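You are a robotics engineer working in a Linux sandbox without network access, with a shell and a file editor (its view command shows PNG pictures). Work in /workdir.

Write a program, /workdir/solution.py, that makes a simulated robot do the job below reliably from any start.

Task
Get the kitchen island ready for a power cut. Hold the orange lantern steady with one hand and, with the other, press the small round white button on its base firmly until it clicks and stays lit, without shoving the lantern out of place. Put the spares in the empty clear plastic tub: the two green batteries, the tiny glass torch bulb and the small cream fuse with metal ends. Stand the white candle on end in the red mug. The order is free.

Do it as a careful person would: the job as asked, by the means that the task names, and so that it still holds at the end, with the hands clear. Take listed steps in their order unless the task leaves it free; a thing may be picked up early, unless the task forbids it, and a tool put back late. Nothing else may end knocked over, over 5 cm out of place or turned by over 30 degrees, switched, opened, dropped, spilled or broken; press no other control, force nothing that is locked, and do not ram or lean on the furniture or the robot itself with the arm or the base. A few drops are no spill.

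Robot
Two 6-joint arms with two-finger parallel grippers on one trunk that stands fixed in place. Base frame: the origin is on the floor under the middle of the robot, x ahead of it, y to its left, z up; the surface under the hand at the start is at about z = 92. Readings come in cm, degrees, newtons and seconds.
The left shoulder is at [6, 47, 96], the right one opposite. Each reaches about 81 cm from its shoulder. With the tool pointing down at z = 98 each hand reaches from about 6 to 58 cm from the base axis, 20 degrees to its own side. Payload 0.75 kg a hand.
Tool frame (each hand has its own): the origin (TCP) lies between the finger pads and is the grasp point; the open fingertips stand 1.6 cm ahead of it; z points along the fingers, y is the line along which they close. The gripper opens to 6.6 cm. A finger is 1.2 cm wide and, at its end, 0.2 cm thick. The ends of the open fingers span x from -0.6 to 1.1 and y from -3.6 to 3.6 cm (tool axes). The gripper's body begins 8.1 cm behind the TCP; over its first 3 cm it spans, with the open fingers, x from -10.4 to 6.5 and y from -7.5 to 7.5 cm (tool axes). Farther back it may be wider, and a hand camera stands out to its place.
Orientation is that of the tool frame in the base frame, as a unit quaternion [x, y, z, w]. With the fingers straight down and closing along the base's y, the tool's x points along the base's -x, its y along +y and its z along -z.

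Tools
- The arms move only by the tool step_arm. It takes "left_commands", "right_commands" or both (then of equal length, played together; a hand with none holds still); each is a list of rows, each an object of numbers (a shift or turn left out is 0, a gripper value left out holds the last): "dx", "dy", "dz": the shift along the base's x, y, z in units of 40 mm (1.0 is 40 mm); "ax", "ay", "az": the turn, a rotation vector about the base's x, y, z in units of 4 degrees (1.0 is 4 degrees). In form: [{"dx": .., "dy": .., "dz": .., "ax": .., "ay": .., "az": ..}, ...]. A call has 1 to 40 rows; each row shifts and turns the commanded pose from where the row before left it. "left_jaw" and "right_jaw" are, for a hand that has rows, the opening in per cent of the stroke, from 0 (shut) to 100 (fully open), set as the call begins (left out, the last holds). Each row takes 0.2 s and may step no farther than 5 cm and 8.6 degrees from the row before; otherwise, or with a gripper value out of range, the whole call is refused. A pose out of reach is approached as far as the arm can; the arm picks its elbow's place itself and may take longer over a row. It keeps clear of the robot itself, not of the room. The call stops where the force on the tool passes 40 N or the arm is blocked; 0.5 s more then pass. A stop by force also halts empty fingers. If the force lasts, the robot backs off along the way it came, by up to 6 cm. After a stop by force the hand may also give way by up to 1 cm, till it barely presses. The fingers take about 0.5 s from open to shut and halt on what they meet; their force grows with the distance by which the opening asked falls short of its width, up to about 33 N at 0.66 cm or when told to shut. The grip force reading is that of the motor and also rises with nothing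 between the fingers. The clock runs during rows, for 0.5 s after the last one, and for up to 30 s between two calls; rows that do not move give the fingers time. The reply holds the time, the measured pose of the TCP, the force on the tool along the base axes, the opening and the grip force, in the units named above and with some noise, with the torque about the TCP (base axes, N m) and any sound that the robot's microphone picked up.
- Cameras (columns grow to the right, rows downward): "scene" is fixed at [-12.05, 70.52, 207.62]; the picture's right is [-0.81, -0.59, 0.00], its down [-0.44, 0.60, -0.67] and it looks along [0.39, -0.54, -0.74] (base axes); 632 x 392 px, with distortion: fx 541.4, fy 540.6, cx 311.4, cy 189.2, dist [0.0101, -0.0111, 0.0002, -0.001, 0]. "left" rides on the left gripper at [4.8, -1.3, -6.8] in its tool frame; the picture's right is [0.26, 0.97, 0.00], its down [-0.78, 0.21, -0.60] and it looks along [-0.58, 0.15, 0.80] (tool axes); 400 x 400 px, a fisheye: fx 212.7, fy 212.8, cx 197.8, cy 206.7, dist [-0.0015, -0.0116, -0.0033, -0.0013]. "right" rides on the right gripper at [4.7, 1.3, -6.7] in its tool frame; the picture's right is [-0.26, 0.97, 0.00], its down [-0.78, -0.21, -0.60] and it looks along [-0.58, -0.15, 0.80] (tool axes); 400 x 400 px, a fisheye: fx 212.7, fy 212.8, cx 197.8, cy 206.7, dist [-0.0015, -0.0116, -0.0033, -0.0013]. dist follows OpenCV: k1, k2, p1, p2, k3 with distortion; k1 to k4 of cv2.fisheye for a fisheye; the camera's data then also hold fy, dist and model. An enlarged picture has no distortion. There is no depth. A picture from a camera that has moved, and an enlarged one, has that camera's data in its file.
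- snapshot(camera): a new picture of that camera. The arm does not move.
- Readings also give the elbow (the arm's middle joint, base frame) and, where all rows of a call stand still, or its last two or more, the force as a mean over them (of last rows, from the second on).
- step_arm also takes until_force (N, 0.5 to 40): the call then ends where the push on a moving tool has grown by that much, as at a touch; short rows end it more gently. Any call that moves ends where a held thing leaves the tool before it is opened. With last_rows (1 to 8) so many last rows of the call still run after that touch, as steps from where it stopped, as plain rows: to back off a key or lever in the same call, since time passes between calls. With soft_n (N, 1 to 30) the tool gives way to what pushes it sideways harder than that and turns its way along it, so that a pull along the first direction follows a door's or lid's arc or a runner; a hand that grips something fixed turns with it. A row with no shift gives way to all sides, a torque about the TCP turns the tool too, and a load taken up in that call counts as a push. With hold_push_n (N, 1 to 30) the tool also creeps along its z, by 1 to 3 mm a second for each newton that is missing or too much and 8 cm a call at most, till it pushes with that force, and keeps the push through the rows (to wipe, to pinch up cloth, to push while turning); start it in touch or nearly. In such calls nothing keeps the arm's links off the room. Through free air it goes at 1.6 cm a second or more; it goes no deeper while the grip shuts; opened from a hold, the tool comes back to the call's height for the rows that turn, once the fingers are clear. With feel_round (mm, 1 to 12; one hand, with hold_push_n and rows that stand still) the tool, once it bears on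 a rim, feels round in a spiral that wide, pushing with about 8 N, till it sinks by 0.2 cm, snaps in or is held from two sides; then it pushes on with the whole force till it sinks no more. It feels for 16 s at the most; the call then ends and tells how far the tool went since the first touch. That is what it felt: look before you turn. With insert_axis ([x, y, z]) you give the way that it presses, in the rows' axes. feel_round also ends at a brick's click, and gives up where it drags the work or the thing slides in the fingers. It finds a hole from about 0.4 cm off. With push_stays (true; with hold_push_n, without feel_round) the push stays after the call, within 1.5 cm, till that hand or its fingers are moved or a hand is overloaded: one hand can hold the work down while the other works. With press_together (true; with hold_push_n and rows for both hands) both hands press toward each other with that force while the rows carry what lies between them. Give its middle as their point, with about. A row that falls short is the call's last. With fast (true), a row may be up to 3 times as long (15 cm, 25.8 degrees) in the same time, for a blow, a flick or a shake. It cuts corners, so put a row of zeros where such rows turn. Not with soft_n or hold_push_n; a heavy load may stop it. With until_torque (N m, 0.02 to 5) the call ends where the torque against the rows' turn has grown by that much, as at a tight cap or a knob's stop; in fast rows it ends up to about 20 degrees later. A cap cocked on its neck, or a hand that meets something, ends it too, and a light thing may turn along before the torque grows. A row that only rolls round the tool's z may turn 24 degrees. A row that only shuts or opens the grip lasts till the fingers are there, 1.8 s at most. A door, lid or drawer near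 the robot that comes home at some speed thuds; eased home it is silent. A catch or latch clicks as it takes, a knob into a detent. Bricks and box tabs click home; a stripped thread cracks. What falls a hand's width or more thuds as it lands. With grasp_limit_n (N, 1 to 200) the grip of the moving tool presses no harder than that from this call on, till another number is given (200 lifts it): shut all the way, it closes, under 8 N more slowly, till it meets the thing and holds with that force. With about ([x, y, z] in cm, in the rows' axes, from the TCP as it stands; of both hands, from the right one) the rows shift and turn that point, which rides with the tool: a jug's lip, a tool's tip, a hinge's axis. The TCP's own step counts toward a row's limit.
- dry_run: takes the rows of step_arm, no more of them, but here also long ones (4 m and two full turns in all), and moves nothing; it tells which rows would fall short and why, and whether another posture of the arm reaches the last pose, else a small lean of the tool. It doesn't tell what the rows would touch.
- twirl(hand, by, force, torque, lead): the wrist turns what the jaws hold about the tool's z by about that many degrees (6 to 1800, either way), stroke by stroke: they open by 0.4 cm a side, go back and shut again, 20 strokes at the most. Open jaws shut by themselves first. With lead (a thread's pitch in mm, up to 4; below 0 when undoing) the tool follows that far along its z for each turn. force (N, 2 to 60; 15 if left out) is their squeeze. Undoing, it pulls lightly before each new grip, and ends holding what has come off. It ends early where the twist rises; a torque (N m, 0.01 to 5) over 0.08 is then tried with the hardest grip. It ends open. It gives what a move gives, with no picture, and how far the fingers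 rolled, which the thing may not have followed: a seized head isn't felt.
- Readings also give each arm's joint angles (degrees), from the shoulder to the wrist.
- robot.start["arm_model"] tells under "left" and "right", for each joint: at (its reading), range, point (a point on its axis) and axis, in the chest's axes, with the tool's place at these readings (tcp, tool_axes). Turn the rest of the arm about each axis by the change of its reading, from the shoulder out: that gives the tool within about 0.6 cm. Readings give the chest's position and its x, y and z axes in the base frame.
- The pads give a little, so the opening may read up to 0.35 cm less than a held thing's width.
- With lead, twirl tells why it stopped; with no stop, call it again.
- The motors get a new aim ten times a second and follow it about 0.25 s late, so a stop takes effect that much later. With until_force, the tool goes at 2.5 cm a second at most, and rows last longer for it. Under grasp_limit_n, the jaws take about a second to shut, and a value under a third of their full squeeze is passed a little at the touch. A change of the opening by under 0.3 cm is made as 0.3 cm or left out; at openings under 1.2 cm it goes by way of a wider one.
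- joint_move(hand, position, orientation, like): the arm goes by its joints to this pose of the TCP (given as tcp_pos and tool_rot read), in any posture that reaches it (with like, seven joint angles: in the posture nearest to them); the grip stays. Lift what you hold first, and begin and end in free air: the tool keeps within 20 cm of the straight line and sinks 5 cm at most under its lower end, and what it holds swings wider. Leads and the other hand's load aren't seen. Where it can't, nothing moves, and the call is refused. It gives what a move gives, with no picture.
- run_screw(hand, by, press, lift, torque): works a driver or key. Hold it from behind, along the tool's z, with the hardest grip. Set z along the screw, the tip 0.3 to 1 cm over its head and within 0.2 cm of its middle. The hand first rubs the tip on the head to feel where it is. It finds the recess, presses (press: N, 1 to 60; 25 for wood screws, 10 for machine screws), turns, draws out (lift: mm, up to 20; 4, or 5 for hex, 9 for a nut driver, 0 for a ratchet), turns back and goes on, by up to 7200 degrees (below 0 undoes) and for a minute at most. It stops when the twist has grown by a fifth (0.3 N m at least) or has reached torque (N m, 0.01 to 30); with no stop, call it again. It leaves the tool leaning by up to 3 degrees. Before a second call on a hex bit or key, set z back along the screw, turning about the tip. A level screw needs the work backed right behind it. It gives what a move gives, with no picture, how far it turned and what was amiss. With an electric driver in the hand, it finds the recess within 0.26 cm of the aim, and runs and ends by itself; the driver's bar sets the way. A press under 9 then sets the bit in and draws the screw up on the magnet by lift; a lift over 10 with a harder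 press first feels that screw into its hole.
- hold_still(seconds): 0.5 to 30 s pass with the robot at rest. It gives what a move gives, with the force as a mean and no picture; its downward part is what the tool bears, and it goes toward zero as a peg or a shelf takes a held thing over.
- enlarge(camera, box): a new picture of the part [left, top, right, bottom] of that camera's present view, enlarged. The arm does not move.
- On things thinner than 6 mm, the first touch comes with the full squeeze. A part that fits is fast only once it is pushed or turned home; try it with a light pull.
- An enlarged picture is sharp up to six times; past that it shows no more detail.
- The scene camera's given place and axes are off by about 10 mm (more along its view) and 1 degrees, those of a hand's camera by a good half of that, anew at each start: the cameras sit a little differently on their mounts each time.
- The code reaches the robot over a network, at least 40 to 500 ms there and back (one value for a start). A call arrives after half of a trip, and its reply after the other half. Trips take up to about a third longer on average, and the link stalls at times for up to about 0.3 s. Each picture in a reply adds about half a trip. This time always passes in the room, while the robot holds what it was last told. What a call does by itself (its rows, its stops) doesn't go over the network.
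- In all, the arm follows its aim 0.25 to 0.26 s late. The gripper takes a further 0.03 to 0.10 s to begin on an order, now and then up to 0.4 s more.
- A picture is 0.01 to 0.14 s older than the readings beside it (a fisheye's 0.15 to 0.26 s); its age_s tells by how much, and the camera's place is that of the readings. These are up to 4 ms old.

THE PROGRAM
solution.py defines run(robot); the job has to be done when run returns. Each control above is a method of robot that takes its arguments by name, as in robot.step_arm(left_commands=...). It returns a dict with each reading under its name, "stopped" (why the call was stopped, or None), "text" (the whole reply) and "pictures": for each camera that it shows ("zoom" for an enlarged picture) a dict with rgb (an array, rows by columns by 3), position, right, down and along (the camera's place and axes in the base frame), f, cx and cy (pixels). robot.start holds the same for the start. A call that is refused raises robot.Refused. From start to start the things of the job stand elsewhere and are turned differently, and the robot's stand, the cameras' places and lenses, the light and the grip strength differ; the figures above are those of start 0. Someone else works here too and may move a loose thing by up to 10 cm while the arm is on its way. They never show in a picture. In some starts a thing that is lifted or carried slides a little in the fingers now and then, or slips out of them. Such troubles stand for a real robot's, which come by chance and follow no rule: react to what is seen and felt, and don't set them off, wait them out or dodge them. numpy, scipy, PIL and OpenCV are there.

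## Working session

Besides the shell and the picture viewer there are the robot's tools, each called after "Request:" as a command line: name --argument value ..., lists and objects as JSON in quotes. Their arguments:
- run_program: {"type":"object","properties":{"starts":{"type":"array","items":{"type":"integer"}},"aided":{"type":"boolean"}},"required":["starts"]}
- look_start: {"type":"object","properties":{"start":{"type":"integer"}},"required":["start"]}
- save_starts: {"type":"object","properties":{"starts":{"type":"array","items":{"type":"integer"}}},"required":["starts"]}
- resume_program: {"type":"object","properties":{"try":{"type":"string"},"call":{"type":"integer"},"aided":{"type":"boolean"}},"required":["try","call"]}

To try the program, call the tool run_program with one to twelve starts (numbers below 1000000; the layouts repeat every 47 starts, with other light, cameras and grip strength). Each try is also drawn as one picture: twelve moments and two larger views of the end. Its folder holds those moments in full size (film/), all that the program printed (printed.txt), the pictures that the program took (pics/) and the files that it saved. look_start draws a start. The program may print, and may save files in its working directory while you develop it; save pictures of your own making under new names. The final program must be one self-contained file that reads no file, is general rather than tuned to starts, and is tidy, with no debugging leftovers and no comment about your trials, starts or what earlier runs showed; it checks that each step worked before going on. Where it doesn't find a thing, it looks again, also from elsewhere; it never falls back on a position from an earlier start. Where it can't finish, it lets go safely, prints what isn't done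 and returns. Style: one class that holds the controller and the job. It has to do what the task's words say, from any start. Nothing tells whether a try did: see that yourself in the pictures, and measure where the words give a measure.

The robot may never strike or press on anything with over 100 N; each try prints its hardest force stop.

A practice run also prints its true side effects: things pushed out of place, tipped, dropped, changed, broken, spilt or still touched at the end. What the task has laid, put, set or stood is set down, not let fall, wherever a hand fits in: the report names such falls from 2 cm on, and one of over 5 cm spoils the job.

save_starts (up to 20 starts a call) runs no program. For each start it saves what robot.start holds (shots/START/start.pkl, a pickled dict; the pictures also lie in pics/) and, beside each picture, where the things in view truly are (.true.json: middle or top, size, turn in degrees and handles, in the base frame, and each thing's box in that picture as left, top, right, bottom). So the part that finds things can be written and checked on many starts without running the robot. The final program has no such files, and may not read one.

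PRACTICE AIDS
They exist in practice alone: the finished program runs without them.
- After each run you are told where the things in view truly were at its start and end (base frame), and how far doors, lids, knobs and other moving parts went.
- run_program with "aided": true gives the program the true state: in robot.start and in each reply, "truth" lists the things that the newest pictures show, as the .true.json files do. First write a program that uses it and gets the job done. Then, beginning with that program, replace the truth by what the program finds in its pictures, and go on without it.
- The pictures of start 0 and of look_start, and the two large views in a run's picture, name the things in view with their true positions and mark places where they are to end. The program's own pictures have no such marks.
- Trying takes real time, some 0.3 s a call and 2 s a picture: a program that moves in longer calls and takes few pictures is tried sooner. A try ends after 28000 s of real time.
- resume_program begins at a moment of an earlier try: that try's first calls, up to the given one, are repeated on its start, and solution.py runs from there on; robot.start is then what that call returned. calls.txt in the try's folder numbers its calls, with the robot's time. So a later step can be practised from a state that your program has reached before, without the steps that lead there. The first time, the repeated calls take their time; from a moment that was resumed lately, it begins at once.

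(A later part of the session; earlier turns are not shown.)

View /tmp/tubs033.png

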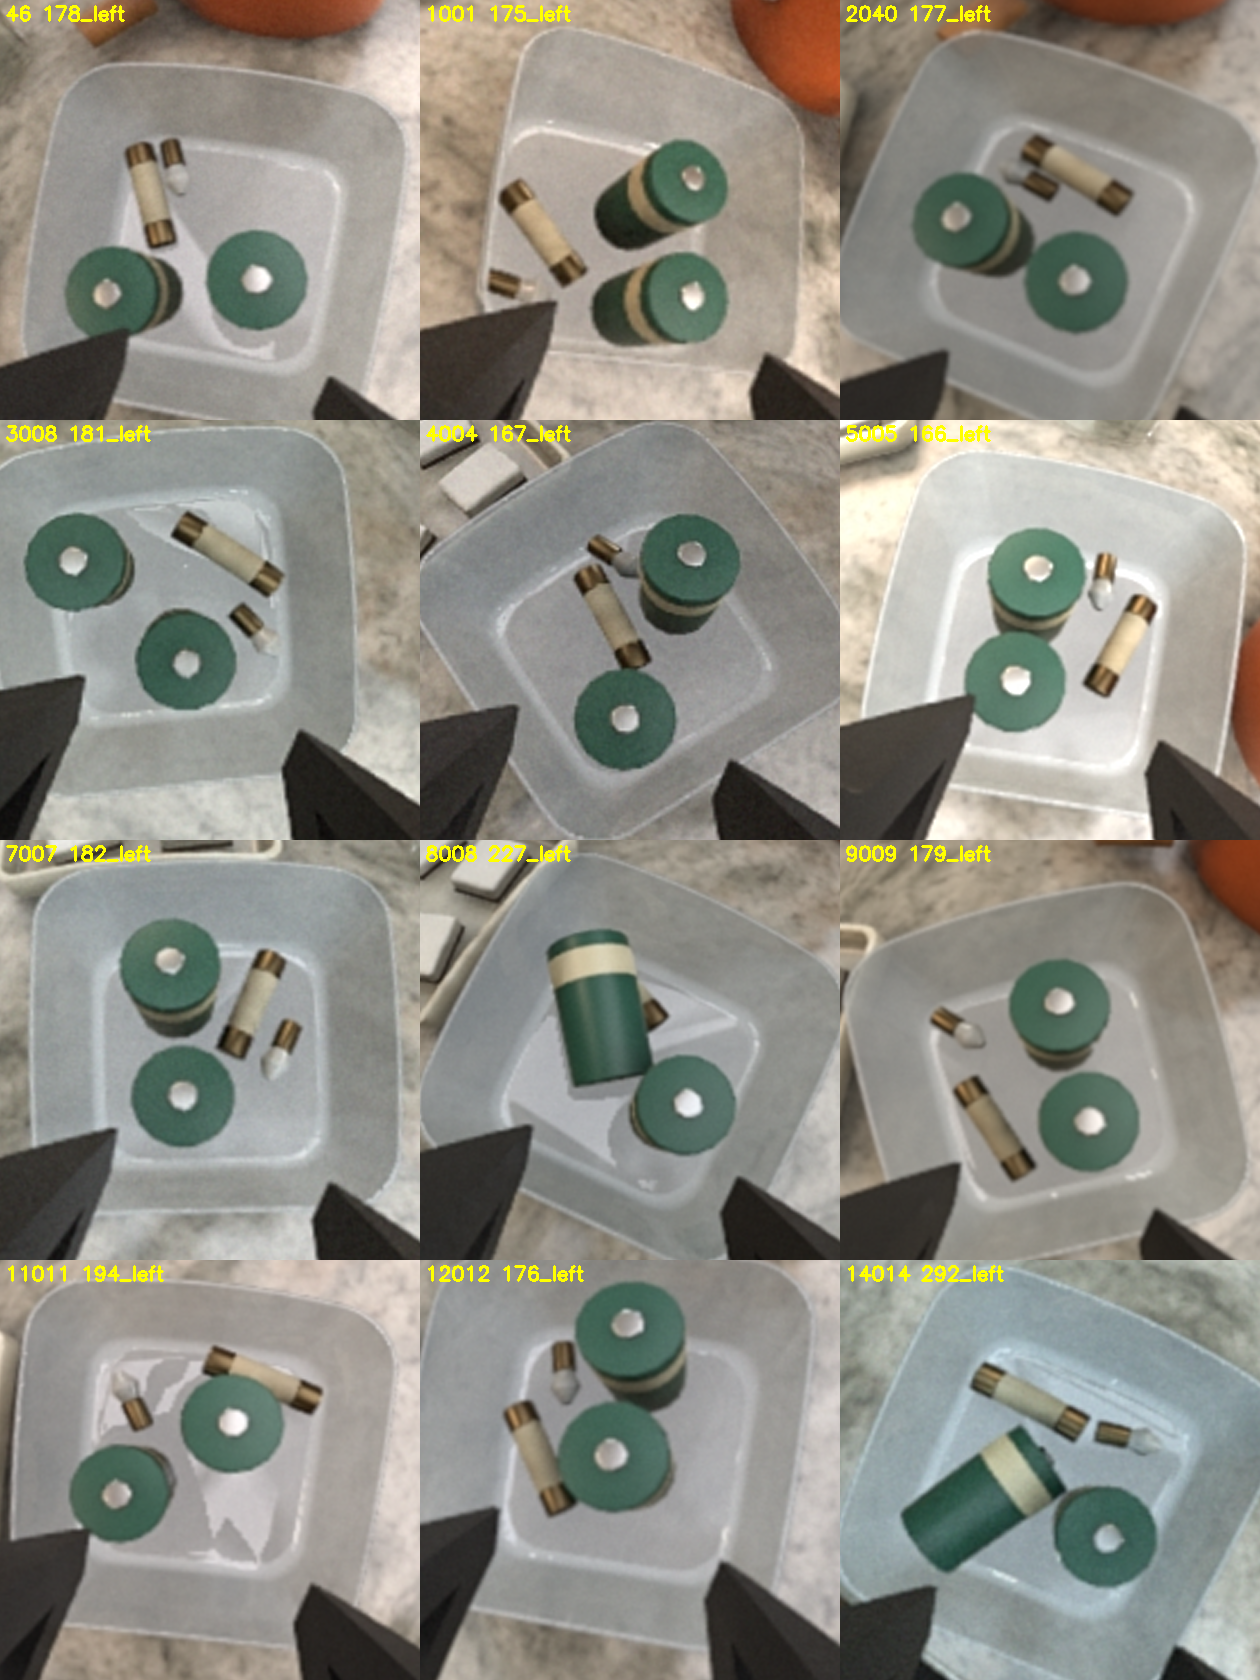

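```bash
cd /workdir && cat src/30_things.py src/35_find.py
```

```text
# ------------------------------------------------------------------ things

# Each kind of thing as cylinders (from, to, radius) in its own frame, whose origin is on the worktop.
SHAPES = {
    "lantern": [((0, 0, 0), (0, 0, 11.2), 6.0), ((0, 0, 19.4), (0, 0, 20.6), 5.4), ((0, 0, 11), (0, 0, 21.3), 4.4),
                ((0, 0, 21), (0, 0, 22.1), 2.2), ((-4.6, 0, BAR), (4.6, 0, BAR), 0.55),
                ((-4.1, 0, 21), (-4.1, 0, BAR), 0.55), ((4.1, 0, 21), (4.1, 0, BAR), 0.55),
                ((7, 0, 2), (7, 0, 8.5), 0.9), ((7.4, 0, 2.6), (10.9, 0, 2.6), 1.05)],
    "mug": [((0, 0, 0), (0, 0, 9), 3.9), ((5.6, 0, 1.5), (5.6, 0, 8.2), 2.2)],
    "tub": [((0, 0, 0), (0, 0, TUB_HEIGHT), TUB_STRAIGHT + TUB_CORNER)],
    "battery": [((0, 0, 0), (0, 0, 6), 1.7)],
    "lying battery": [((-3, 0, 1.7), (3, 0, 1.7), 1.7)],
    "fuse": [((-2.5, 0, 0.7), (2.5, 0, 0.7), 0.7)],
    "bulb": [((-1.4, 0, 0.6), (1.4, 0, 0.6), 0.6)],
    "candle": [((-8, 0, 1.05), (8, 0, 1.05), 1.05)],
    "standing candle": [((0, 0, 0), (0, 0, 17.5), 1.5)],
}

# How each kind is gripped: its width, the opening on the way to it and the force.
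GRIPS = {"lantern": (1.0, 3.8, 200), "battery": (3.4, 5.6, 200), "lying battery": (3.4, 5.2, 200),
         "fuse": (1.4, 2.8, 20), "bulb": (1.1, 2.5, 7), "candle": (2.1, 3.6, 200)}

SMALL, TALL = ("fuse", "bulb"), ("lantern", "mug", "tub", "battery")


def make_thing(kind, centre, yaw=0.0, score=0.0):
    """A thing is home once it is where the job wants it. Its credit is how many poor close views are overlooked."""
    return SimpleNamespace(kind=kind, centre=np.array(centre, float), yaw=float(yaw), score=score, home=False, credit=0)


def worktop_before(arm):
    """The part of the worktop that an arm reaches easily, as a target for setting things down."""
    return make_thing("worktop", arm.shoulder)


def on(thing, points):
    """Points of a thing's own frame, in the base frame."""
    return thing.centre + np.asarray(points, float) @ about(2, thing.yaw).T


def tub_walls(tub):
    def distance(p):
        x, y, z = np.moveaxis((p - tub.centre) @ about(2, tub.yaw), -1, 0)
        side = box_distance(np.abs(x) - TUB_STRAIGHT, np.abs(y) - TUB_STRAIGHT) - TUB_CORNER + 0.05 * (TUB_HEIGHT - z)
        return box_distance(np.abs(side) - 0.15, z - TUB_HEIGHT)
    return distance


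def thing_solids(thing):
    if thing.kind == "tub":
        return [tub_walls(thing)]
    return [cylinder(*on(thing, [start, end]), radius) for start, end, radius in SHAPES[thing.kind]]


def thing_spheres(kind):
    """Centres, in its own frame, and radii of spheres that fill a kind of thing."""
    centres, radii = [], []
    for start, end, radius in SHAPES[kind]:
        start, end = np.array([start, end], float)
        inset = unit(end - start) * min(0.6 * radius, length(end - start) / 2)
        count = int(length(end - start) / radius / 1.5) + 1 + (length(end - start) > 2 * radius)
        centres += list(np.linspace(start + inset, end - inset, count))
        radii += [radius] * count
    return np.array(centres), np.array(radii)


def room_for(kind, origins, facings, solids):
    """The gap that a kind of thing leaves to some solids at each of some poses."""
    centres, radii = thing_spheres(kind)
    return clearance(origins[..., None, :] + centres @ np.swapaxes(facings, -1, -2), radii, solids)


def back_of_worktop(edge):
    """Where glasses and dishes stand, and the tall machines behind them, as one solid."""
    def distance(p):
        before, height = edge + FREE_DEPTH - p[..., 0], p[..., 2] - TOP
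        return np.minimum(box_distance(before, height - 10), box_distance(before + 14, height - 45))
    return distance


def grasps(kind, random, count, lifting=True):
    """Random grasps in a thing's own frame: the TCPs, the tool's orientations and what each costs.

    A lantern that is not to be lifted may also be held by either upright of its handle.
    """
    def drawn(limit):
        return random.uniform(-limit, limit, count)

    tools = DOWN @ about(2, 180 * random.integers(0, 2, count))
    if kind == "battery":
        tools, heights = about(2, drawn(180)) @ about(1, drawn(55)) @ tools, 5.0 + drawn(0.4)
        points, depths = heights[:, None] * UP, np.full(count, 1.0)
        costs = 1.5 * np.abs(tools[:, 2, 0]) + 2 * (heights - 4.6) ** 2
    elif kind == "lantern":
        tools = about(0, drawn(100)) @ about(1, drawn(75)) @ tools
        over_weight = 0.8 - 0.85 * tools[:, 0, 2]       # the crank's side is heavier, and the pads bear near their tips
        points = np.c_[over_weight, np.zeros(count), np.full(count, BAR)]
        side = random.integers(-1, 2, count) * (not lifting)
        points = np.where(side[:, None], np.c_[4.1 * side, np.zeros(count), BAR - 2.6 + drawn(0.3)], points)
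        tools = about(1, 90 * side) @ tools
        depths, costs = np.full(count, 1.3), 1.5 * np.abs(tools[:, 2, 1]) + 1.5 * np.abs(side)
    else:
        radius, daring = SHAPES[kind][0][2], np.abs(drawn(1))
        askew = daring * drawn(32) * (kind in SMALL)        # the fingers turn a small thing square as they shut
        tools = about(2, askew) @ about(0, daring * drawn(36)) @ about(1, drawn(56)) @ tools
        points = np.c_[(kind == "candle") * (4.5 + drawn(1.2)), np.zeros(count), np.full(count, radius)]
        lean, roll = np.abs(tools[:, 2, :2]).T
        depths = np.minimum((radius - 0.1 - (radius + 0.3) * roll - TIP_HALF_WIDTH * lean) / -tools[:, 2, 2], 1.2)
        costs = lean + 4 * roll + 60 * roll ** 2 + (askew / 9) ** 2
    return points + depths[:, None] * tools[..., 2] - tools @ TIP, tools, costs


def presses(lantern, random, count):
    """Random poses of a shut hand with its tip on the button: the TCPs, the orientations and what each costs."""
    inward = heading(lantern.yaw + 90)
    tools = frame(inward + random.normal(0, 0.7, (count, 3)), random.normal(size=(count, 3)))
    push = inward @ tools
    tip_first = (push[:, 2] > 0.15 + np.abs(push[:, :2]) @ [0.36, 0.43]) & (tools[:, 2, 2] < 0)
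    costs = 5 * (1 - push[:, 2]) + 6 * np.maximum(-push[:, 0], 0)
    return on(lantern, BUTTON) - touch_points(tools, inward), tools, np.where(tip_first, costs, np.inf)


def touch_points(tools, way):
    """From the TCP to where a shut hand first touches what it moves toward."""
    leading = TIP + [TIP_HALF_WIDTH, 0.15, 0] * np.clip(2 * way @ tools, -1, 1)
    return np.einsum("...ij,...j", tools, leading)


# ---------------------------------------------------------- finding things

def ramp(value, low, high):
    return np.clip((value - low) / (high - low), 0, 1)


# How much a pixel has of each colour, from its log brightness, red/green and green/blue.
COLOURS = {
    "orange": lambda level, red, yellow: ramp(red, 0.22, 0.48) * ramp(yellow, 0.02, 0.25) * ramp(level, -1.9, -1.3),
    "red": lambda level, red, yellow: ramp(red, 0.15, 0.55) * ramp(yellow - 0.2 * red, 0.12, -0.08),
    "green": lambda level, red, yellow: ramp(red, -0.12, -0.4),
    "black": lambda level, red, yellow: ramp(level, -0.6, -1.5) * ramp(np.hypot(red, yellow), 0.7, 0.3),
    "brass": lambda level, red, yellow: (ramp(yellow - 0.4 * level, 0.15, 0.6)
                                         * ramp(red, 0.65, 0.45) * ramp(red, -0.25, -0.05)),
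    "cream": lambda level, red, yellow: ramp(yellow, 0.0, 0.16) * ramp(level, -0.35, -0.05) * ramp(red, 0.35, 0.2),
    "white": lambda level, red, yellow: 3 * ramp(level, -0.15, 0.7) * ramp(np.hypot(red, yellow), 0.35, 0.2),
    "pale": lambda level, red, yellow: ramp(red, 0.45, 0.22) * ramp(level, -1.5, -1.0),
    "wax": lambda level, red, yellow: ramp(red, 0.4, 0.2) * ramp(level, -1.1, -0.6) * ramp(yellow, -0.06, 0.0),
    "wood": lambda level, red, yellow: (ramp(red, 0.08, 0.22) * ramp(red, 0.55, 0.4)
                                        * ramp(yellow, 0.1, 0.27) * ramp(level, -1.3, -0.9)),
    "haze": lambda level, red, yellow: (2.5 * ramp(red + yellow, 0.08, -0.17)
                                        * ramp(np.hypot(red, yellow), 0.4, 0.25) * ramp(level, -0.9, -0.6)),
}

# How each kind looks, as cylinders (colour, weight, from, to, radius) in its own frame.
LOOKS = {
    "lantern": [("orange", 3, (0, 0, 19.4), (0, 0, 20.4), 5.3), ("orange", 3, (0, 0, 0.2), (0, 0, 10.6), 5.95),
                ("black", 1, (-3, 0, BAR), (3, 0, BAR), 0.5), ("black", 0.5, (-4.1, 0, 21), (-4.1, 0, 25.4), 0.5),
                ("black", 0.5, (4.1, 0, 21), (4.1, 0, 25.4), 0.5), ("wood", 0.7, (8.1, 0, 2.6), (10.9, 0, 2.6), 1.0),
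                ("pale", 0.3, (7.2, 0, 3.6), (7.2, 0, 8), 0.5), ("pale", 0.7, (0, -6, 4.5), BUTTON, 0.95)],
    "mug": [("red", 4, (0, 0, 0.3), (0, 0, 9), 3.85), ("red", 0.5, (4.4, 0, 7.5), (6.8, 0, 7.5), 0.55),
            ("red", 0.5, (7.2, 0, 3), (7.2, 0, 7), 0.5)],
    "tub": [("haze", 1, (0, 0, 0.3), (0, 0, TUB_HEIGHT), TUB_CORNER - 0.15)],
    "battery": [("green", 3, (0, 0, 0), (0, 0, 5.9), 1.68), ("pale", 0.5, (0, 0, 5.9), (0, 0, 6.1), 0.45)],
    "lying battery": [("green", 1, (-2.95, 0, 1.7), (2.95, 0, 1.7), 1.68)],
    "fuse": [("brass", 1, (1.4, 0, 0.7), (2.5, 0, 0.7), 0.68), ("brass", 1, (-2.5, 0, 0.7), (-1.4, 0, 0.7), 0.68),
             ("cream", 1.5, (-1.4, 0, 0.7), (1.4, 0, 0.7), 0.7)],
    "bulb": [("brass", 1.5, (-1.4, 0, 0.45), (-0.2, 0, 0.45), 0.46), ("white", 1, (0, 0, 0.6), (1.15, 0, 0.6), 0.52)],
    "candle": [("white", 3, (-8, 0, 1.05), (8, 0, 1.05), 1.03), ("white", 1, (-8, 0, 1.05), (-6.5, 0, 1.05), 1.03),
               ("white", 1, (6.5, 0, 1.05), (8, 0, 1.05), 1.03)],
    "standing candle": [("wax", 1, (0, 0, 6.5), (0, 0, 9.5), 1.03)],
}
LOOKS["button"] = LOOKS["lantern"][-1:]

# The least likeness that counts as a find.
ENOUGH = {"lantern": 0.35, "mug": 0.28, "tub": 0.44, "battery": 0.33, "lying battery": 0.4, "fuse": 0.33,
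          "bulb": 0.46, "candle": 0.55, "standing candle": 0.25, "button": 0.45}


def colour_map(view, colour):
    """Per pixel: how much it has of a colour, and whether it shows the room."""
    if colour not in view.cues:
        view.cues[colour] = np.dstack([COLOURS[colour](*np.moveaxis(tones(view), -1, 0)), view.seen]).astype(np.float32)
    return view.cues[colour]


def silhouette(start, end, radius, eyes, straight):
    """Points on a cylinder's outline as each eye sees it, the ways out of it there, and their shares of it.

    With straight, the cylinder is widened to a box with round corners.
    """
    axis, middle, size = unit(end - start), (start + end) / 2, length(end - start)
    along = ((eyes - middle) @ axis)[:, None, None]
    aside = (eyes - middle)[:, None] - along * axis
    front = unit(aside)
    side = np.cross(axis, front)
    half = np.arccos(np.minimum((radius + straight) / length(aside)[..., None], 1))
    arc = np.linspace(-1, 1, 25 if straight else 13)[1::2, None]
    count = int(np.clip(size / radius, 2, 6))
    pieces = []
    for sign in (-1, 1):
        faces = sign * along > size / 2
        span = np.where(faces, np.pi - half, half)
        angle = np.pi * faces + span * arc
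        spokes = np.cos(angle) * front + np.sin(angle) * side
        pieces.append((sign * size / 2 * axis, spokes,
                       np.cross(axis, spokes) * (radius + straight) * 2 * span / len(arc)))
        spokes = np.repeat(np.cos(half) * front + sign * np.sin(half) * side, count, axis=1)
        pieces.append((np.linspace(-size / 2, size / 2, 2 * count + 1)[1::2, None] * axis, spokes,
                       np.broadcast_to(axis * size / count * (half > 0), spokes.shape)))
    offsets = np.hstack([shift + radius * spokes + straight * np.clip(2 * spokes, -1, 1)
                         for shift, spokes, _ in pieces])
    across = np.cross(np.hstack([piece[2] for piece in pieces]), unit(middle + offsets - eyes[:, None]))
    shares = length(across)
    return (middle + offsets, unit(across) * np.sign(np.sum(across * offsets, axis=-1, keepdims=True)),
            shares / (shares.sum(1, keepdims=True) + 1e-9))


def contrast(view, part, origins, facings, slack, straight=0.0):
    """For poses of a part: its colour's contrast across its outline, and how much of that the view shows."""
    colour, _, start, end, radius = part
    eyes = np.einsum("ni,nij->nj", view.position - origins, facings)
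    points, outward, shares = silhouette(np.array(start, float), np.array(end, float), radius, eyes, straight)
    pixel = length(eyes - start)[:, None, None] / view.focal[0]
    step = np.minimum(np.maximum(slack, 1.5 * pixel), 0.8 * (radius + straight))
    inner, outer = (sample(colour_map(view, colour), project(view, origins[:, None] + ends @ facings.swapaxes(1, 2)))
                    for ends in (points - step * outward, points + np.maximum(step, slack) * outward))
    shown = shares * inner[..., 1] * outer[..., 1] * np.minimum(0.3 * (radius + straight) / pixel[..., 0], 1)
    return np.sum(shown * np.clip(inner[..., 0] - outer[..., 0], -1, 1), axis=1), shown.sum(1)


def likeness(kind, views, origins, facings, slack):
    """How well a kind of thing at some poses fits the views, from 0 to 1."""
    score = 0
    for part in LOOKS[kind]:
        fits, shown = np.array([contrast(view, part, origins, facings, slack, TUB_STRAIGHT * (kind == "tub"))
                                for view in views]).swapaxes(0, 1)
        trust = 0.3 + np.clip(fits / (shown + 0.05), 0, 1)
        score += part[1] * np.sum(trust * fits, axis=0) / np.maximum(np.sum(trust * shown, axis=0), 0.5)
    return score / sum(part[1] for part in LOOKS[kind])


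def agreement(thing, views):
    """How well a thing's main part fits the view that it fits worst."""
    fits, shown = np.hstack([contrast(view, LOOKS[thing.kind][0], thing.centre[None], about(2, [thing.yaw]), 0.3)
                             for view in views])
    return np.min((fits + 0.1) / (shown + 0.15))


def size_of(kind):
    """The radius of a kind's main part, and how far its parts stand out from its middle."""
    if kind == "tub":
        return TUB_STRAIGHT, TUB_STRAIGHT + TUB_CORNER
    return LOOKS[kind][0][4], max(length(np.array(end[:2], float)) for part in LOOKS[kind] for end in part[2:4]) + 0.5


def climb(score, spread, slack, finest, random):
    """Finds the small change that scores best, by drawing changes round the best ones so far."""
    change = np.zeros(len(spread))
    for share in (1, 0.75, 0.55, 0.4, 0.3, 0.2):
        changes = change + share * np.array(spread) * random.normal(size=(150, len(spread)))
        scores = score(changes, max(share * slack, finest))
        weights = np.exp(50 * (scores - scores.max()))
        change = weights @ changes / weights.sum()
    return change, float(score(change[None], 1.5 * finest)[0])


def settle(thing, views, spread, random, free_height=False, both_ends=True):
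    """The thing at the pose nearby that fits the views best. The candle moves lengthwise only if both ends show."""
    kind, (radius, extent) = thing.kind, size_of(thing.kind)
    middle = on(thing, LOOKS[kind][0][2:4]).mean(0)
    views = [view for view in views if unit(middle - view.position) @ view.axes[:, 2] > 0.3]
    if not views:
        return make_thing(kind, thing.centre, thing.yaw)
    turns = kind not in ("battery", "standing candle", "button")
    spreads = spread * np.array([3 * both_ends if kind == "candle" else 1, 1, free_height, turns * 57 / extent])

    def scores(changes, slack):
        origins, facings = on(thing, changes[:, :3]), about(2, thing.yaw + changes[:, 3])
        return likeness(kind, views, origins, facings, slack) - 0.01 * changes[:, 2] ** 2

    change, score = climb(scores, spreads, 0.6 * spread, min(0.2 * radius, 0.3), random)
    return make_thing(kind, on(thing, change[:3]), wrap(thing.yaw + change[3]), score)


def likeliest(kind, views, low, high, free, random):
    """The best fit of a kind of thing in a part of the worktop, or None; free tells which spots to try."""
    colour, _, start, end, _ = LOOKS[kind][0]
    radius, extent = size_of(kind)
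    cell, core = min(0.7 * radius, 1.2), (np.array(start) + end) / 2
    spots = plane_grid(low, ((high - low) / cell).astype(int) + 1, core[2], cell)
    values = np.array([sample(colour_map(view, colour), project(view, spots)) for view in views])
    amount = np.sum(values[..., 0] * values[..., 1], axis=0) / (values[..., 1].sum(0) + 0.5)
    strength = (blur(amount, 0.4 * radius / cell) - 0.8 * blur(amount, 2 * radius / cell))[free(spots)]
    yaws = np.linspace(0, 360, int(np.clip(4 * extent / cell, 1, 24)), endpoint=False)
    cores = spots[free(spots)][np.argsort(-strength)[:int(2500 * cell ** -1.5 / len(yaws))]]

    def turned(cores, yaws, slack):
        origins, yaws = (cores[:, None] - about(2, yaws) @ core).reshape(-1, 3), np.tile(yaws, len(cores))
        return origins, yaws, likeness(kind, views, origins, about(2, yaws), slack)

    found = []
    origins, yaws, scores = turned(cores, yaws, 0.8 * cell) if len(cores) else (None, None, np.zeros(1))
    while len(found) < 6 and scores.max() > 0.1:
        best = scores.argmax()
        thing = settle(make_thing(kind, origins[best], yaws[best]), views, 0.7 * cell, random)
        scores[length(origins - origins[best]) < 1.5 * radius + 0.3 * extent] = 0
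        rivals = turned(on(thing, [core]), thing.yaw + np.arange(0, 360, 7.5), 0.5 * cell)
        best = rivals[2].argmax()
        found += [thing, settle(make_thing(kind, rivals[0][best], rivals[1][best]), views, 0.3 * cell, random)]
    within = [thing for thing in found if np.all(np.abs(thing.centre[:2] - (low + high) / 2) < (high - low) / 2 + 1.5)]
    return max(within, key=lambda thing: thing.score, default=None)


def facing_evidence(lantern, views):
    """How surely the views show the lantern's crank and button on this side rather than the opposite one."""
    facings, evidence = about(2, lantern.yaw + np.array([0, 180])), np.zeros(2)
    for part in LOOKS["lantern"][-3:]:
        for view in views:
            fits, shown = contrast(view, part, np.array([lantern.centre] * 2), facings, 0.35)
            outward = facings @ unit(np.multiply(part[3], [1, 1, 0]))
            toward = unit(view.position - lantern.centre - facings @ part[3]) * outward
            evidence += part[1] * (fits - 0.35 * shown) * ramp(toward.sum(1), 0.1, 0.3)
    return evidence[0] - evidence[1]


def hiding(view, things):
    """A view in which what some things cover counts as unseen."""
    seen = view.seen.copy()
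    for thing in things:
        for start, end, radius in SHAPES[thing.kind]:
            ends = on(thing, [start, end])
            rims = np.vstack([ring(tip, ends[1] - ends[0], radius + 0.2) for tip in ends])
            if (unit(rims - view.position) @ view.axes[:, 2]).min() > 0:
                paint(seen, project(view, rims), 0)
    return SimpleNamespace(**{**vars(view), "seen": seen, "cues": {"tones": tones(view)}})


def wick_contrast(view, tip, outward):
    """How clearly a view shows a short, thin line that stands out from a candle's end."""
    across = unit(np.cross(outward, tip - view.position))
    along, aside = np.arange(-0.8, 2.4, 0.04)[:, None, None], np.linspace(-0.45, 0.45, 31)[:, None]
    tone = sample(tones(view), project(view, tip + along * outward + aside * across)) * [1, 2, 3]
    tone = cv2.blur(tone, (1, 7))
    left, right = tone[:, 3:-3] - tone[:, :-6], tone[:, 3:-3] - tone[:, 6:]
    ridge = np.maximum(length(left + right) - length(left - right), 0)
    return max(np.max(ridge[first:first + 8].min(0) - ridge[first + 28:first + 42].mean(0)) for first in range(8, 36))
```

```bash
cd /workdir && cat src/40_ctrl.py
```

```text
# ----------------------------------------------------------------- the job

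class PowerCutJob:
    """Drives both arms, keeps track of the things and does the job."""

    def __init__(self, robot):
        self.robot, self.reply = robot, robot.start
        self.random = np.random.default_rng(0)
        self.arms = [make_arm(name, robot.start) for name in ("left", "right")]
        for arm in self.arms:
            camera, (tcp, tool) = make_view(robot.start["pictures"][arm.name]), self.read_pose(arm)
            arm.lens, arm.lens_axes = (camera.position - tcp) @ tool, tool.T @ camera.axes
        self.scene_error = np.zeros(6)
        self.chart = np.zeros(CHART_SHAPE, np.float32)
        self.edge = WORK_LOW[0]
        self.things, self.last_seen, self.vain_searches, self.let_go = [], {}, [], None
        self.lantern_place, self.misses, self.clicked = None, 0, False

    # -- readings

    def call(self, control, **arguments):
        """Uses one of the robot's controls and keeps its readings. A click at the held lantern is its button's."""
        reply = getattr(self.robot, control)(**arguments)
        if "left_tcp_pos" in reply:
            self.reply = reply
        if "click" in str(reply.get("heard")) and any(map(self.holds_lantern, self.arms)):
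            self.clicked = True
        return reply

    def other(self, arm):
        return self.arms[arm is self.arms[0]]

    def holds_lantern(self, arm):
        return arm.held is not None and arm.held.thing.kind == "lantern"

    def width(self, arm):
        return self.reply[f"{arm.name}_width"]

    def read_pose(self, arm):
        return (np.array(self.reply[f"{arm.name}_tcp_pos"]),
                Rotation.from_quat(self.reply[f"{arm.name}_tool_rot"]).as_matrix())

    def read_joints(self, arm, pose=None):
        """The motors' angles, refined by the tool's pose, which reads more finely."""
        q = np.array(self.reply[f"{arm.name}_joint angles"])[arm.joints] * arm.sense
        fine = inverse(arm, *(pose or self.read_pose(arm)), np.sign(q[4]))
        return fine if np.abs(fine - q).max() < 1.0 else q

    def joints(self, arm):
        return self.read_joints(arm) + arm.offsets

    def pose(self, arm, q=None):
        """The best estimate of the tool's true pose."""
        tcp, tool = forward(arm, self.joints(arm) if q is None else q)
        return tcp + arm.slip[:3], turn(arm.slip[3:]) @ tool

    def solve(self, arm, tcp, tool, branch):
        return inverse(arm, tcp - arm.slip[:3], turn(-arm.slip[3:]) @ tool, branch)

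    # -- moving

    def send(self, arm, aims, rest=1, **options):
        """Leads the aim through some joint angles, the first of which it is at."""
        tcp, tool = forward(arm, np.array(aims))
        steps = np.hstack([np.diff(tcp, axis=0), turn_between(tool[:-1], tool[1:])]) if len(aims) > 1 else []
        rows = []
        for step in steps:
            parts = int(max(length(step[:3]) / 4.8, length(step[3:]) / 8.3)) + 1
            rows += [dict(zip(("dx", "dy", "dz", "ax", "ay", "az"), (step / 4 / parts).tolist()))] * parts
        rows += [{"dx": 0.0}] * rest
        for first in range(0, len(rows), 40):
            reply = self.call("step_arm", **{f"{arm.name}_commands": rows[first:first + 40]}, **options)
            if reply["stopped"]:
                for each in self.arms:      # a stop puts the aims where the arms are
                    each.burden, each.way = np.zeros(3), np.zeros(6)
                    each.aim = self.aim_for(each, self.joints(each))
                raise Setback(f"the {arm.name} arm was stopped: {reply['stopped']}")
        return reply

    def aim_for(self, arm, q):
        """The aim that brings the soft joints to a posture, against their friction and the arm's burden."""
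        return q - arm.offsets + trail(arm, q, arm.way) + joint_torques(arm, q, arm.burden) / STIFFNESS

    def drive(self, arm, path, pace=2.8, **options):
        """Follows a path of joint angles through free air at some cm a row."""
        last = turned = self.joints(arm)
        aims = [self.aim_for(arm, last)]
        for goal in path:
            tcp, tool = forward(arm, np.linspace(last, goal, 9))
            extent = max(length(np.diff(tcp, axis=0)).sum(), length(turn_between(tool[:-1], tool[1:])).sum() / 2.4,
                         np.abs(goal - last).max() / 2.8)
            for q in np.linspace(last, goal, int(extent / pace) + 2)[1:]:
                clear = np.abs(q - turned) > 0.08
                arm.way, turned = np.where(clear, np.sign(q - turned), arm.way), np.where(clear, q, turned)
                aims.append(self.aim_for(arm, q))
            last = goal
        self.send(arm, aims, **options)
        arm.aim = self.aim_for(arm, self.joints(arm))

    def calibrate_friction(self, arm):
        """Rocks all joints a little and sets the leads by the motion that is lost on turning back."""
        middle, lost = self.joints(arm), []
        for way in (1, -1, 1):
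            goal = middle + way * np.array([1.2, -1.8, 2.0, 2.0, 2.0, 2.0])
            self.drive(arm, [goal], pace=0.7)
            lost.append((goal - self.joints(arm)) / (trail(arm, middle, arm.way) - trail(arm, middle, -arm.way)))
        arm.friction = np.clip(0.9 * arm.friction * (1 + np.mean(lost[1:], axis=0)), 0.2, 1.6)

    def shift_aim(self, arm, aim):
        """Moves an arm's aim, whether or not the joints can follow."""
        aims, arm.aim = np.linspace(arm.aim, aim, 4), aim
        return self.send(arm, aims, rest=2)

    def bear(self, arm, force, q):
        """Makes the fingertips exert a force on what they touch at a posture, or less if the strain reads high."""
        change = joint_torques(arm, q, force - arm.burden)
        arm.way = np.where(np.abs(change) > 0.02, np.sign(change), arm.way)
        for arm.burden in np.linspace(arm.burden, force, 2 + int(length(force - arm.burden) / 5) * force.any())[1:]:
            if length(self.shift_aim(arm, self.aim_for(arm, q))[f"{arm.name}_mean force"]) > 24:
                break

    def line(self, arm, q, tcp, tool, count=None):
        """Joint angles along the straight way from a posture to a tool pose."""
        start, facing = self.pose(arm, q)
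        swing = turn_between(facing, tool)
        count = count or int(max(length(tcp - start), length(swing) / 3)) + 1
        share = np.linspace(0, 1, count + 1)[1:, None]
        return self.solve(arm, start + share * (tcp - start), turn(share * swing) @ facing, np.sign(q[4]))

    def glide(self, arm, tcp, tool, within=0.4, pace=1.0):
        """Moves the tool straight to a pose, leg by leg, and corrects what the soft joints leave over."""
        owed = np.zeros(6)
        for _ in range(len(self.line(arm, self.joints(arm), tcp, tool)) // 3 + 3):
            here = self.joints(arm)
            path = self.line(arm, here, tcp, tool)[:4]
            if np.abs(np.diff(np.vstack([here, path]), axis=0)).max() > 25:
                raise Setback(f"the {arm.name} arm cannot move straight there")
            self.drive(arm, path, pace)
            (reached, facing), owed = self.pose(arm), owed + path[-1] - self.joints(arm)
            if length(reached - self.pose(arm, self.joints(arm) + owed)[0]) > 1.8:
                self.send(arm, [arm.aim + owed, arm.aim])
                raise Setback(f"something is in the {arm.name} hand's way")
            if length(reached - tcp) < within and length(turn_between(facing, tool)) < 8 * within:
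                break

    def withdraw(self, arm):
        """Takes a hand back out the way it went in, at the second try if need be."""
        way_out, arm.way_out = arm.way_out, None
        if way_out:
            try:
                self.glide(arm, *way_out, within=0.8)
            except Setback:
                self.glide(arm, *way_out, within=0.8)

    def set_jaw(self, arm, opening, force=200):
        """Opens or shuts a gripper and gives the width it comes to."""
        self.send(arm, [self.joints(arm)], rest=6 if force < 200 else 3, grasp_limit_n=force,
                  **{f"{arm.name}_jaw": float(np.clip(100 * opening / STROKE, 0, 100))})
        arm.opening = self.width(arm)
        return arm.opening

    # -- planning

    def solids(self, arm, without=()):
        """All that an arm has to keep clear of, but for the worktop. A lost thing may be anywhere round its place."""
        other = self.other(arm)
        lost = [cylinder(spot, spot + 9 * UP, 15) for kind, spot in self.last_seen.items()
                if kind in TALL and self.missing(kind) and kind not in self.vain_searches]
        return arm_solids(other, self.joints(other)) + [MAST] + self.standing(without) + lost

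    def standing(self, without=()):
        """The solids that stand on the worktop."""
        back = back_of_worktop(self.edge)
        for thing in self.things:
            if thing.kind != "lantern" and thing.centre[0] > self.edge + FREE_DEPTH - 5:
                back = eased(back, thing.centre + 4 * UP, 6)
        return [back] + [solid for thing in self.besides(without) for solid in thing_solids(thing)]

    def besides(self, without):
        return [thing for thing in self.things if not any(thing is left_out for left_out in without)]

    def gaps(self, arm, q, solids, opening=None):
        """The gaps that postures leave to each of the solids, to the worktop and to the arm itself.

        The hand counts as it is, or as empty if an opening is given. Its fingertips may near the worktop.
        """
        load = arm.held.spheres if arm.held and opening is None else None
        centres, radii = arm_spheres(arm, q, arm.opening if opening is None else opening, load)
        surface = eased(worktop, forward(arm, q)[0][..., None, :])
        return np.array([clearance(centres, radii, [solid]) for solid in solids + [surface]]
                        + [own_gap(arm, q, centres, radii) + 1.5])

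    def gap(self, arm, q, solids, opening=None):
        return self.gaps(arm, q, solids, opening).min(0)

    def route(self, arm, goal, margin=2.5):
        """A clear path of straight legs in joint space, or None. Near its ends it may be as tight as they are."""
        start, solids = self.joints(arm), self.solids(arm)
        ends = np.array([start, goal])
        end_tcps, end_gaps = forward(arm, ends)[0], self.gaps(arm, ends, solids)

        def clear(a, b):
            q = np.linspace(a, b, int(np.abs(b - a).max() / 2.5) + 3)
            tcp = forward(arm, q)[0]
            away = length(tcp[:, None] - end_tcps)
            allowed = np.minimum(margin, (end_gaps[:, None] - 0.3 + 0.12 * away).min(2))
            needed = np.maximum(allowed.min(0), np.minimum(allowed, 0.8))
            inward = np.minimum(self.edge + 4 if arm.held else 10, (end_tcps[:, 0] - 2 + 0.1 * away).min(1))
            upward = np.minimum(TOP + 11, (end_tcps[:, 2] - 1.5 + 0.15 * away).min(1))
            return ((tcp[:, 0] > inward) & (tcp[:, 2] > upward)).all() and (self.gaps(arm, q, solids) > needed).all()

        def apart(a, b):
            return length(JOINT_WEIGHTS * (a - b))

        def link(paths, via):
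            nearest = sorted(paths[1:], key=lambda path: apart(path[-1], via))[:2]
            return next((path + [via] for path in paths[:1] + nearest if clear(path[-1], via)), None)

        if clear(start, goal):
            return [goal]
        outward, homeward = [[start]], [[goal]]
        for spread in (12, 25, 8, 45):
            share = np.clip(self.random.uniform(-0.2, 1.2, (500, 1)), 0, 1)
            vias = start + share * (goal - start) + self.random.normal(0, spread, (500, 6)) / JOINT_WEIGHTS
            vias = vias[comfort(arm, vias) > 0]
            vias = vias[self.gap(arm, vias, solids) > margin]
            for via in vias[np.argsort(apart(vias, start) + apart(vias, goal))][:50]:
                out, back = link(outward, via), link(homeward, via)
                if out and back:
                    return out[1:] + back[-2::-1]
                outward, homeward = outward + [out] * bool(out), homeward + [back] * bool(back)
        return None

    def travel(self, arm, goal, path=None):
        """Moves an arm to a posture by a clear way."""
        path = path or self.route(arm, goal)
        if path is None:
            raise Setback(f"the {arm.name} arm has no clear way")
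        self.drive(arm, path)
        if np.abs(self.joints(arm) - goal).max() > 8:
            motor = goal - arm.offsets
            tcp, tool = forward(arm, motor)
            self.call("joint_move", hand=arm.name, position=tcp.tolist(),
                      orientation=Rotation.from_matrix(tool).as_quat().tolist(),
                      like=np.insert(motor * arm.sense, 2, 0).tolist())

    def postures(self, arm, tcp, tool):
        """For each tool pose, the more comfortable of the wrist's two postures, and its comfort."""
        both = np.array([self.solve(arm, tcp, tool, branch) for branch in (1, -1)])
        ease = comfort(arm, both)
        bent_down = (ease[0] > 3) & (np.abs(both[0, ..., 3]) < 125) | (ease[0] >= ease[1])
        return np.where(bent_down[..., None], both[0], both[1]), np.where(bent_down, ease[0], ease[1])

    def reach_costs(self, arm, tcp, tool, back, strength=0.0):
        """The postures on the straight way to tool poses from a little back, and what their joint angles cost.

        With strength, a bent elbow is worth more: a stretched arm cannot tell force from friction.
        """
        q = self.postures(arm, tcp, tool)[0]
        way = np.array([q] + [self.solve(arm, tcp + share * back, tool, np.sign(q[:, 4])) for share in (0.2, 0.55, 1)])
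        ease = np.where(np.abs(np.diff(way, axis=0)).max((0, 2)) < 25, comfort(arm, way).min(0), -1)
        costs = 1.5 * np.exp(-np.abs(ease) / 5) + strength * np.exp((40 - q[:, 2]) / 12) + 0.5 * (q[:, 4] < 0)
        return way, np.where(ease > 0, costs, np.inf)

    def with_gaps(self, arm, way, costs, solids, opening, most=1500):
        """Adds what the closeness of the solids costs. Only some of the cheaper ways are checked and stay in."""
        tried = np.argsort(costs + 2 * self.random.gumbel(size=len(costs)))[:min(most, np.isfinite(costs).sum())]
        gap = np.zeros(len(costs))
        gap[tried] = np.inf
        for q in way:
            tried = tried[gap[tried] > 0.25]
            gap[tried] = np.minimum(gap[tried], self.gap(arm, q[tried], solids, opening))
        return np.where(gap > 0.25, costs + 5 * np.exp(-np.abs(gap) / 0.7), np.inf)

    def rest_posture(self, arm):
        """The folded posture that hides least of the worktop from the scene camera."""
        swings = np.sign(arm.shoulder[1]) * np.arange(-15, 91, 15)
        postures = np.array([[swing, -35, 95, 0, 100, 0] for swing in swings], float)
        camera = self.robot.start["pictures"]["scene"]["position"]
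        rays = unit(plane_grid(WORK_LOW, (WORK_HIGH - WORK_LOW).astype(int) // 4, cell=4).reshape(-1, 3) - camera)
        centres, radii = arm_spheres(arm, postures, STROKE)
        miss = length(np.cross((centres - camera)[:, :, None], rays)) - radii[:, None]
        return postures[np.argmin((miss < 2).any(1).sum(1) + np.abs(swings) / 15)]

    def park(self, arm):
        """Folds an arm away, unless it holds something."""
        goal = self.rest_posture(arm)
        if not arm.held and np.abs(self.joints(arm) - goal).max() > 12:
            self.travel(arm, goal)
```

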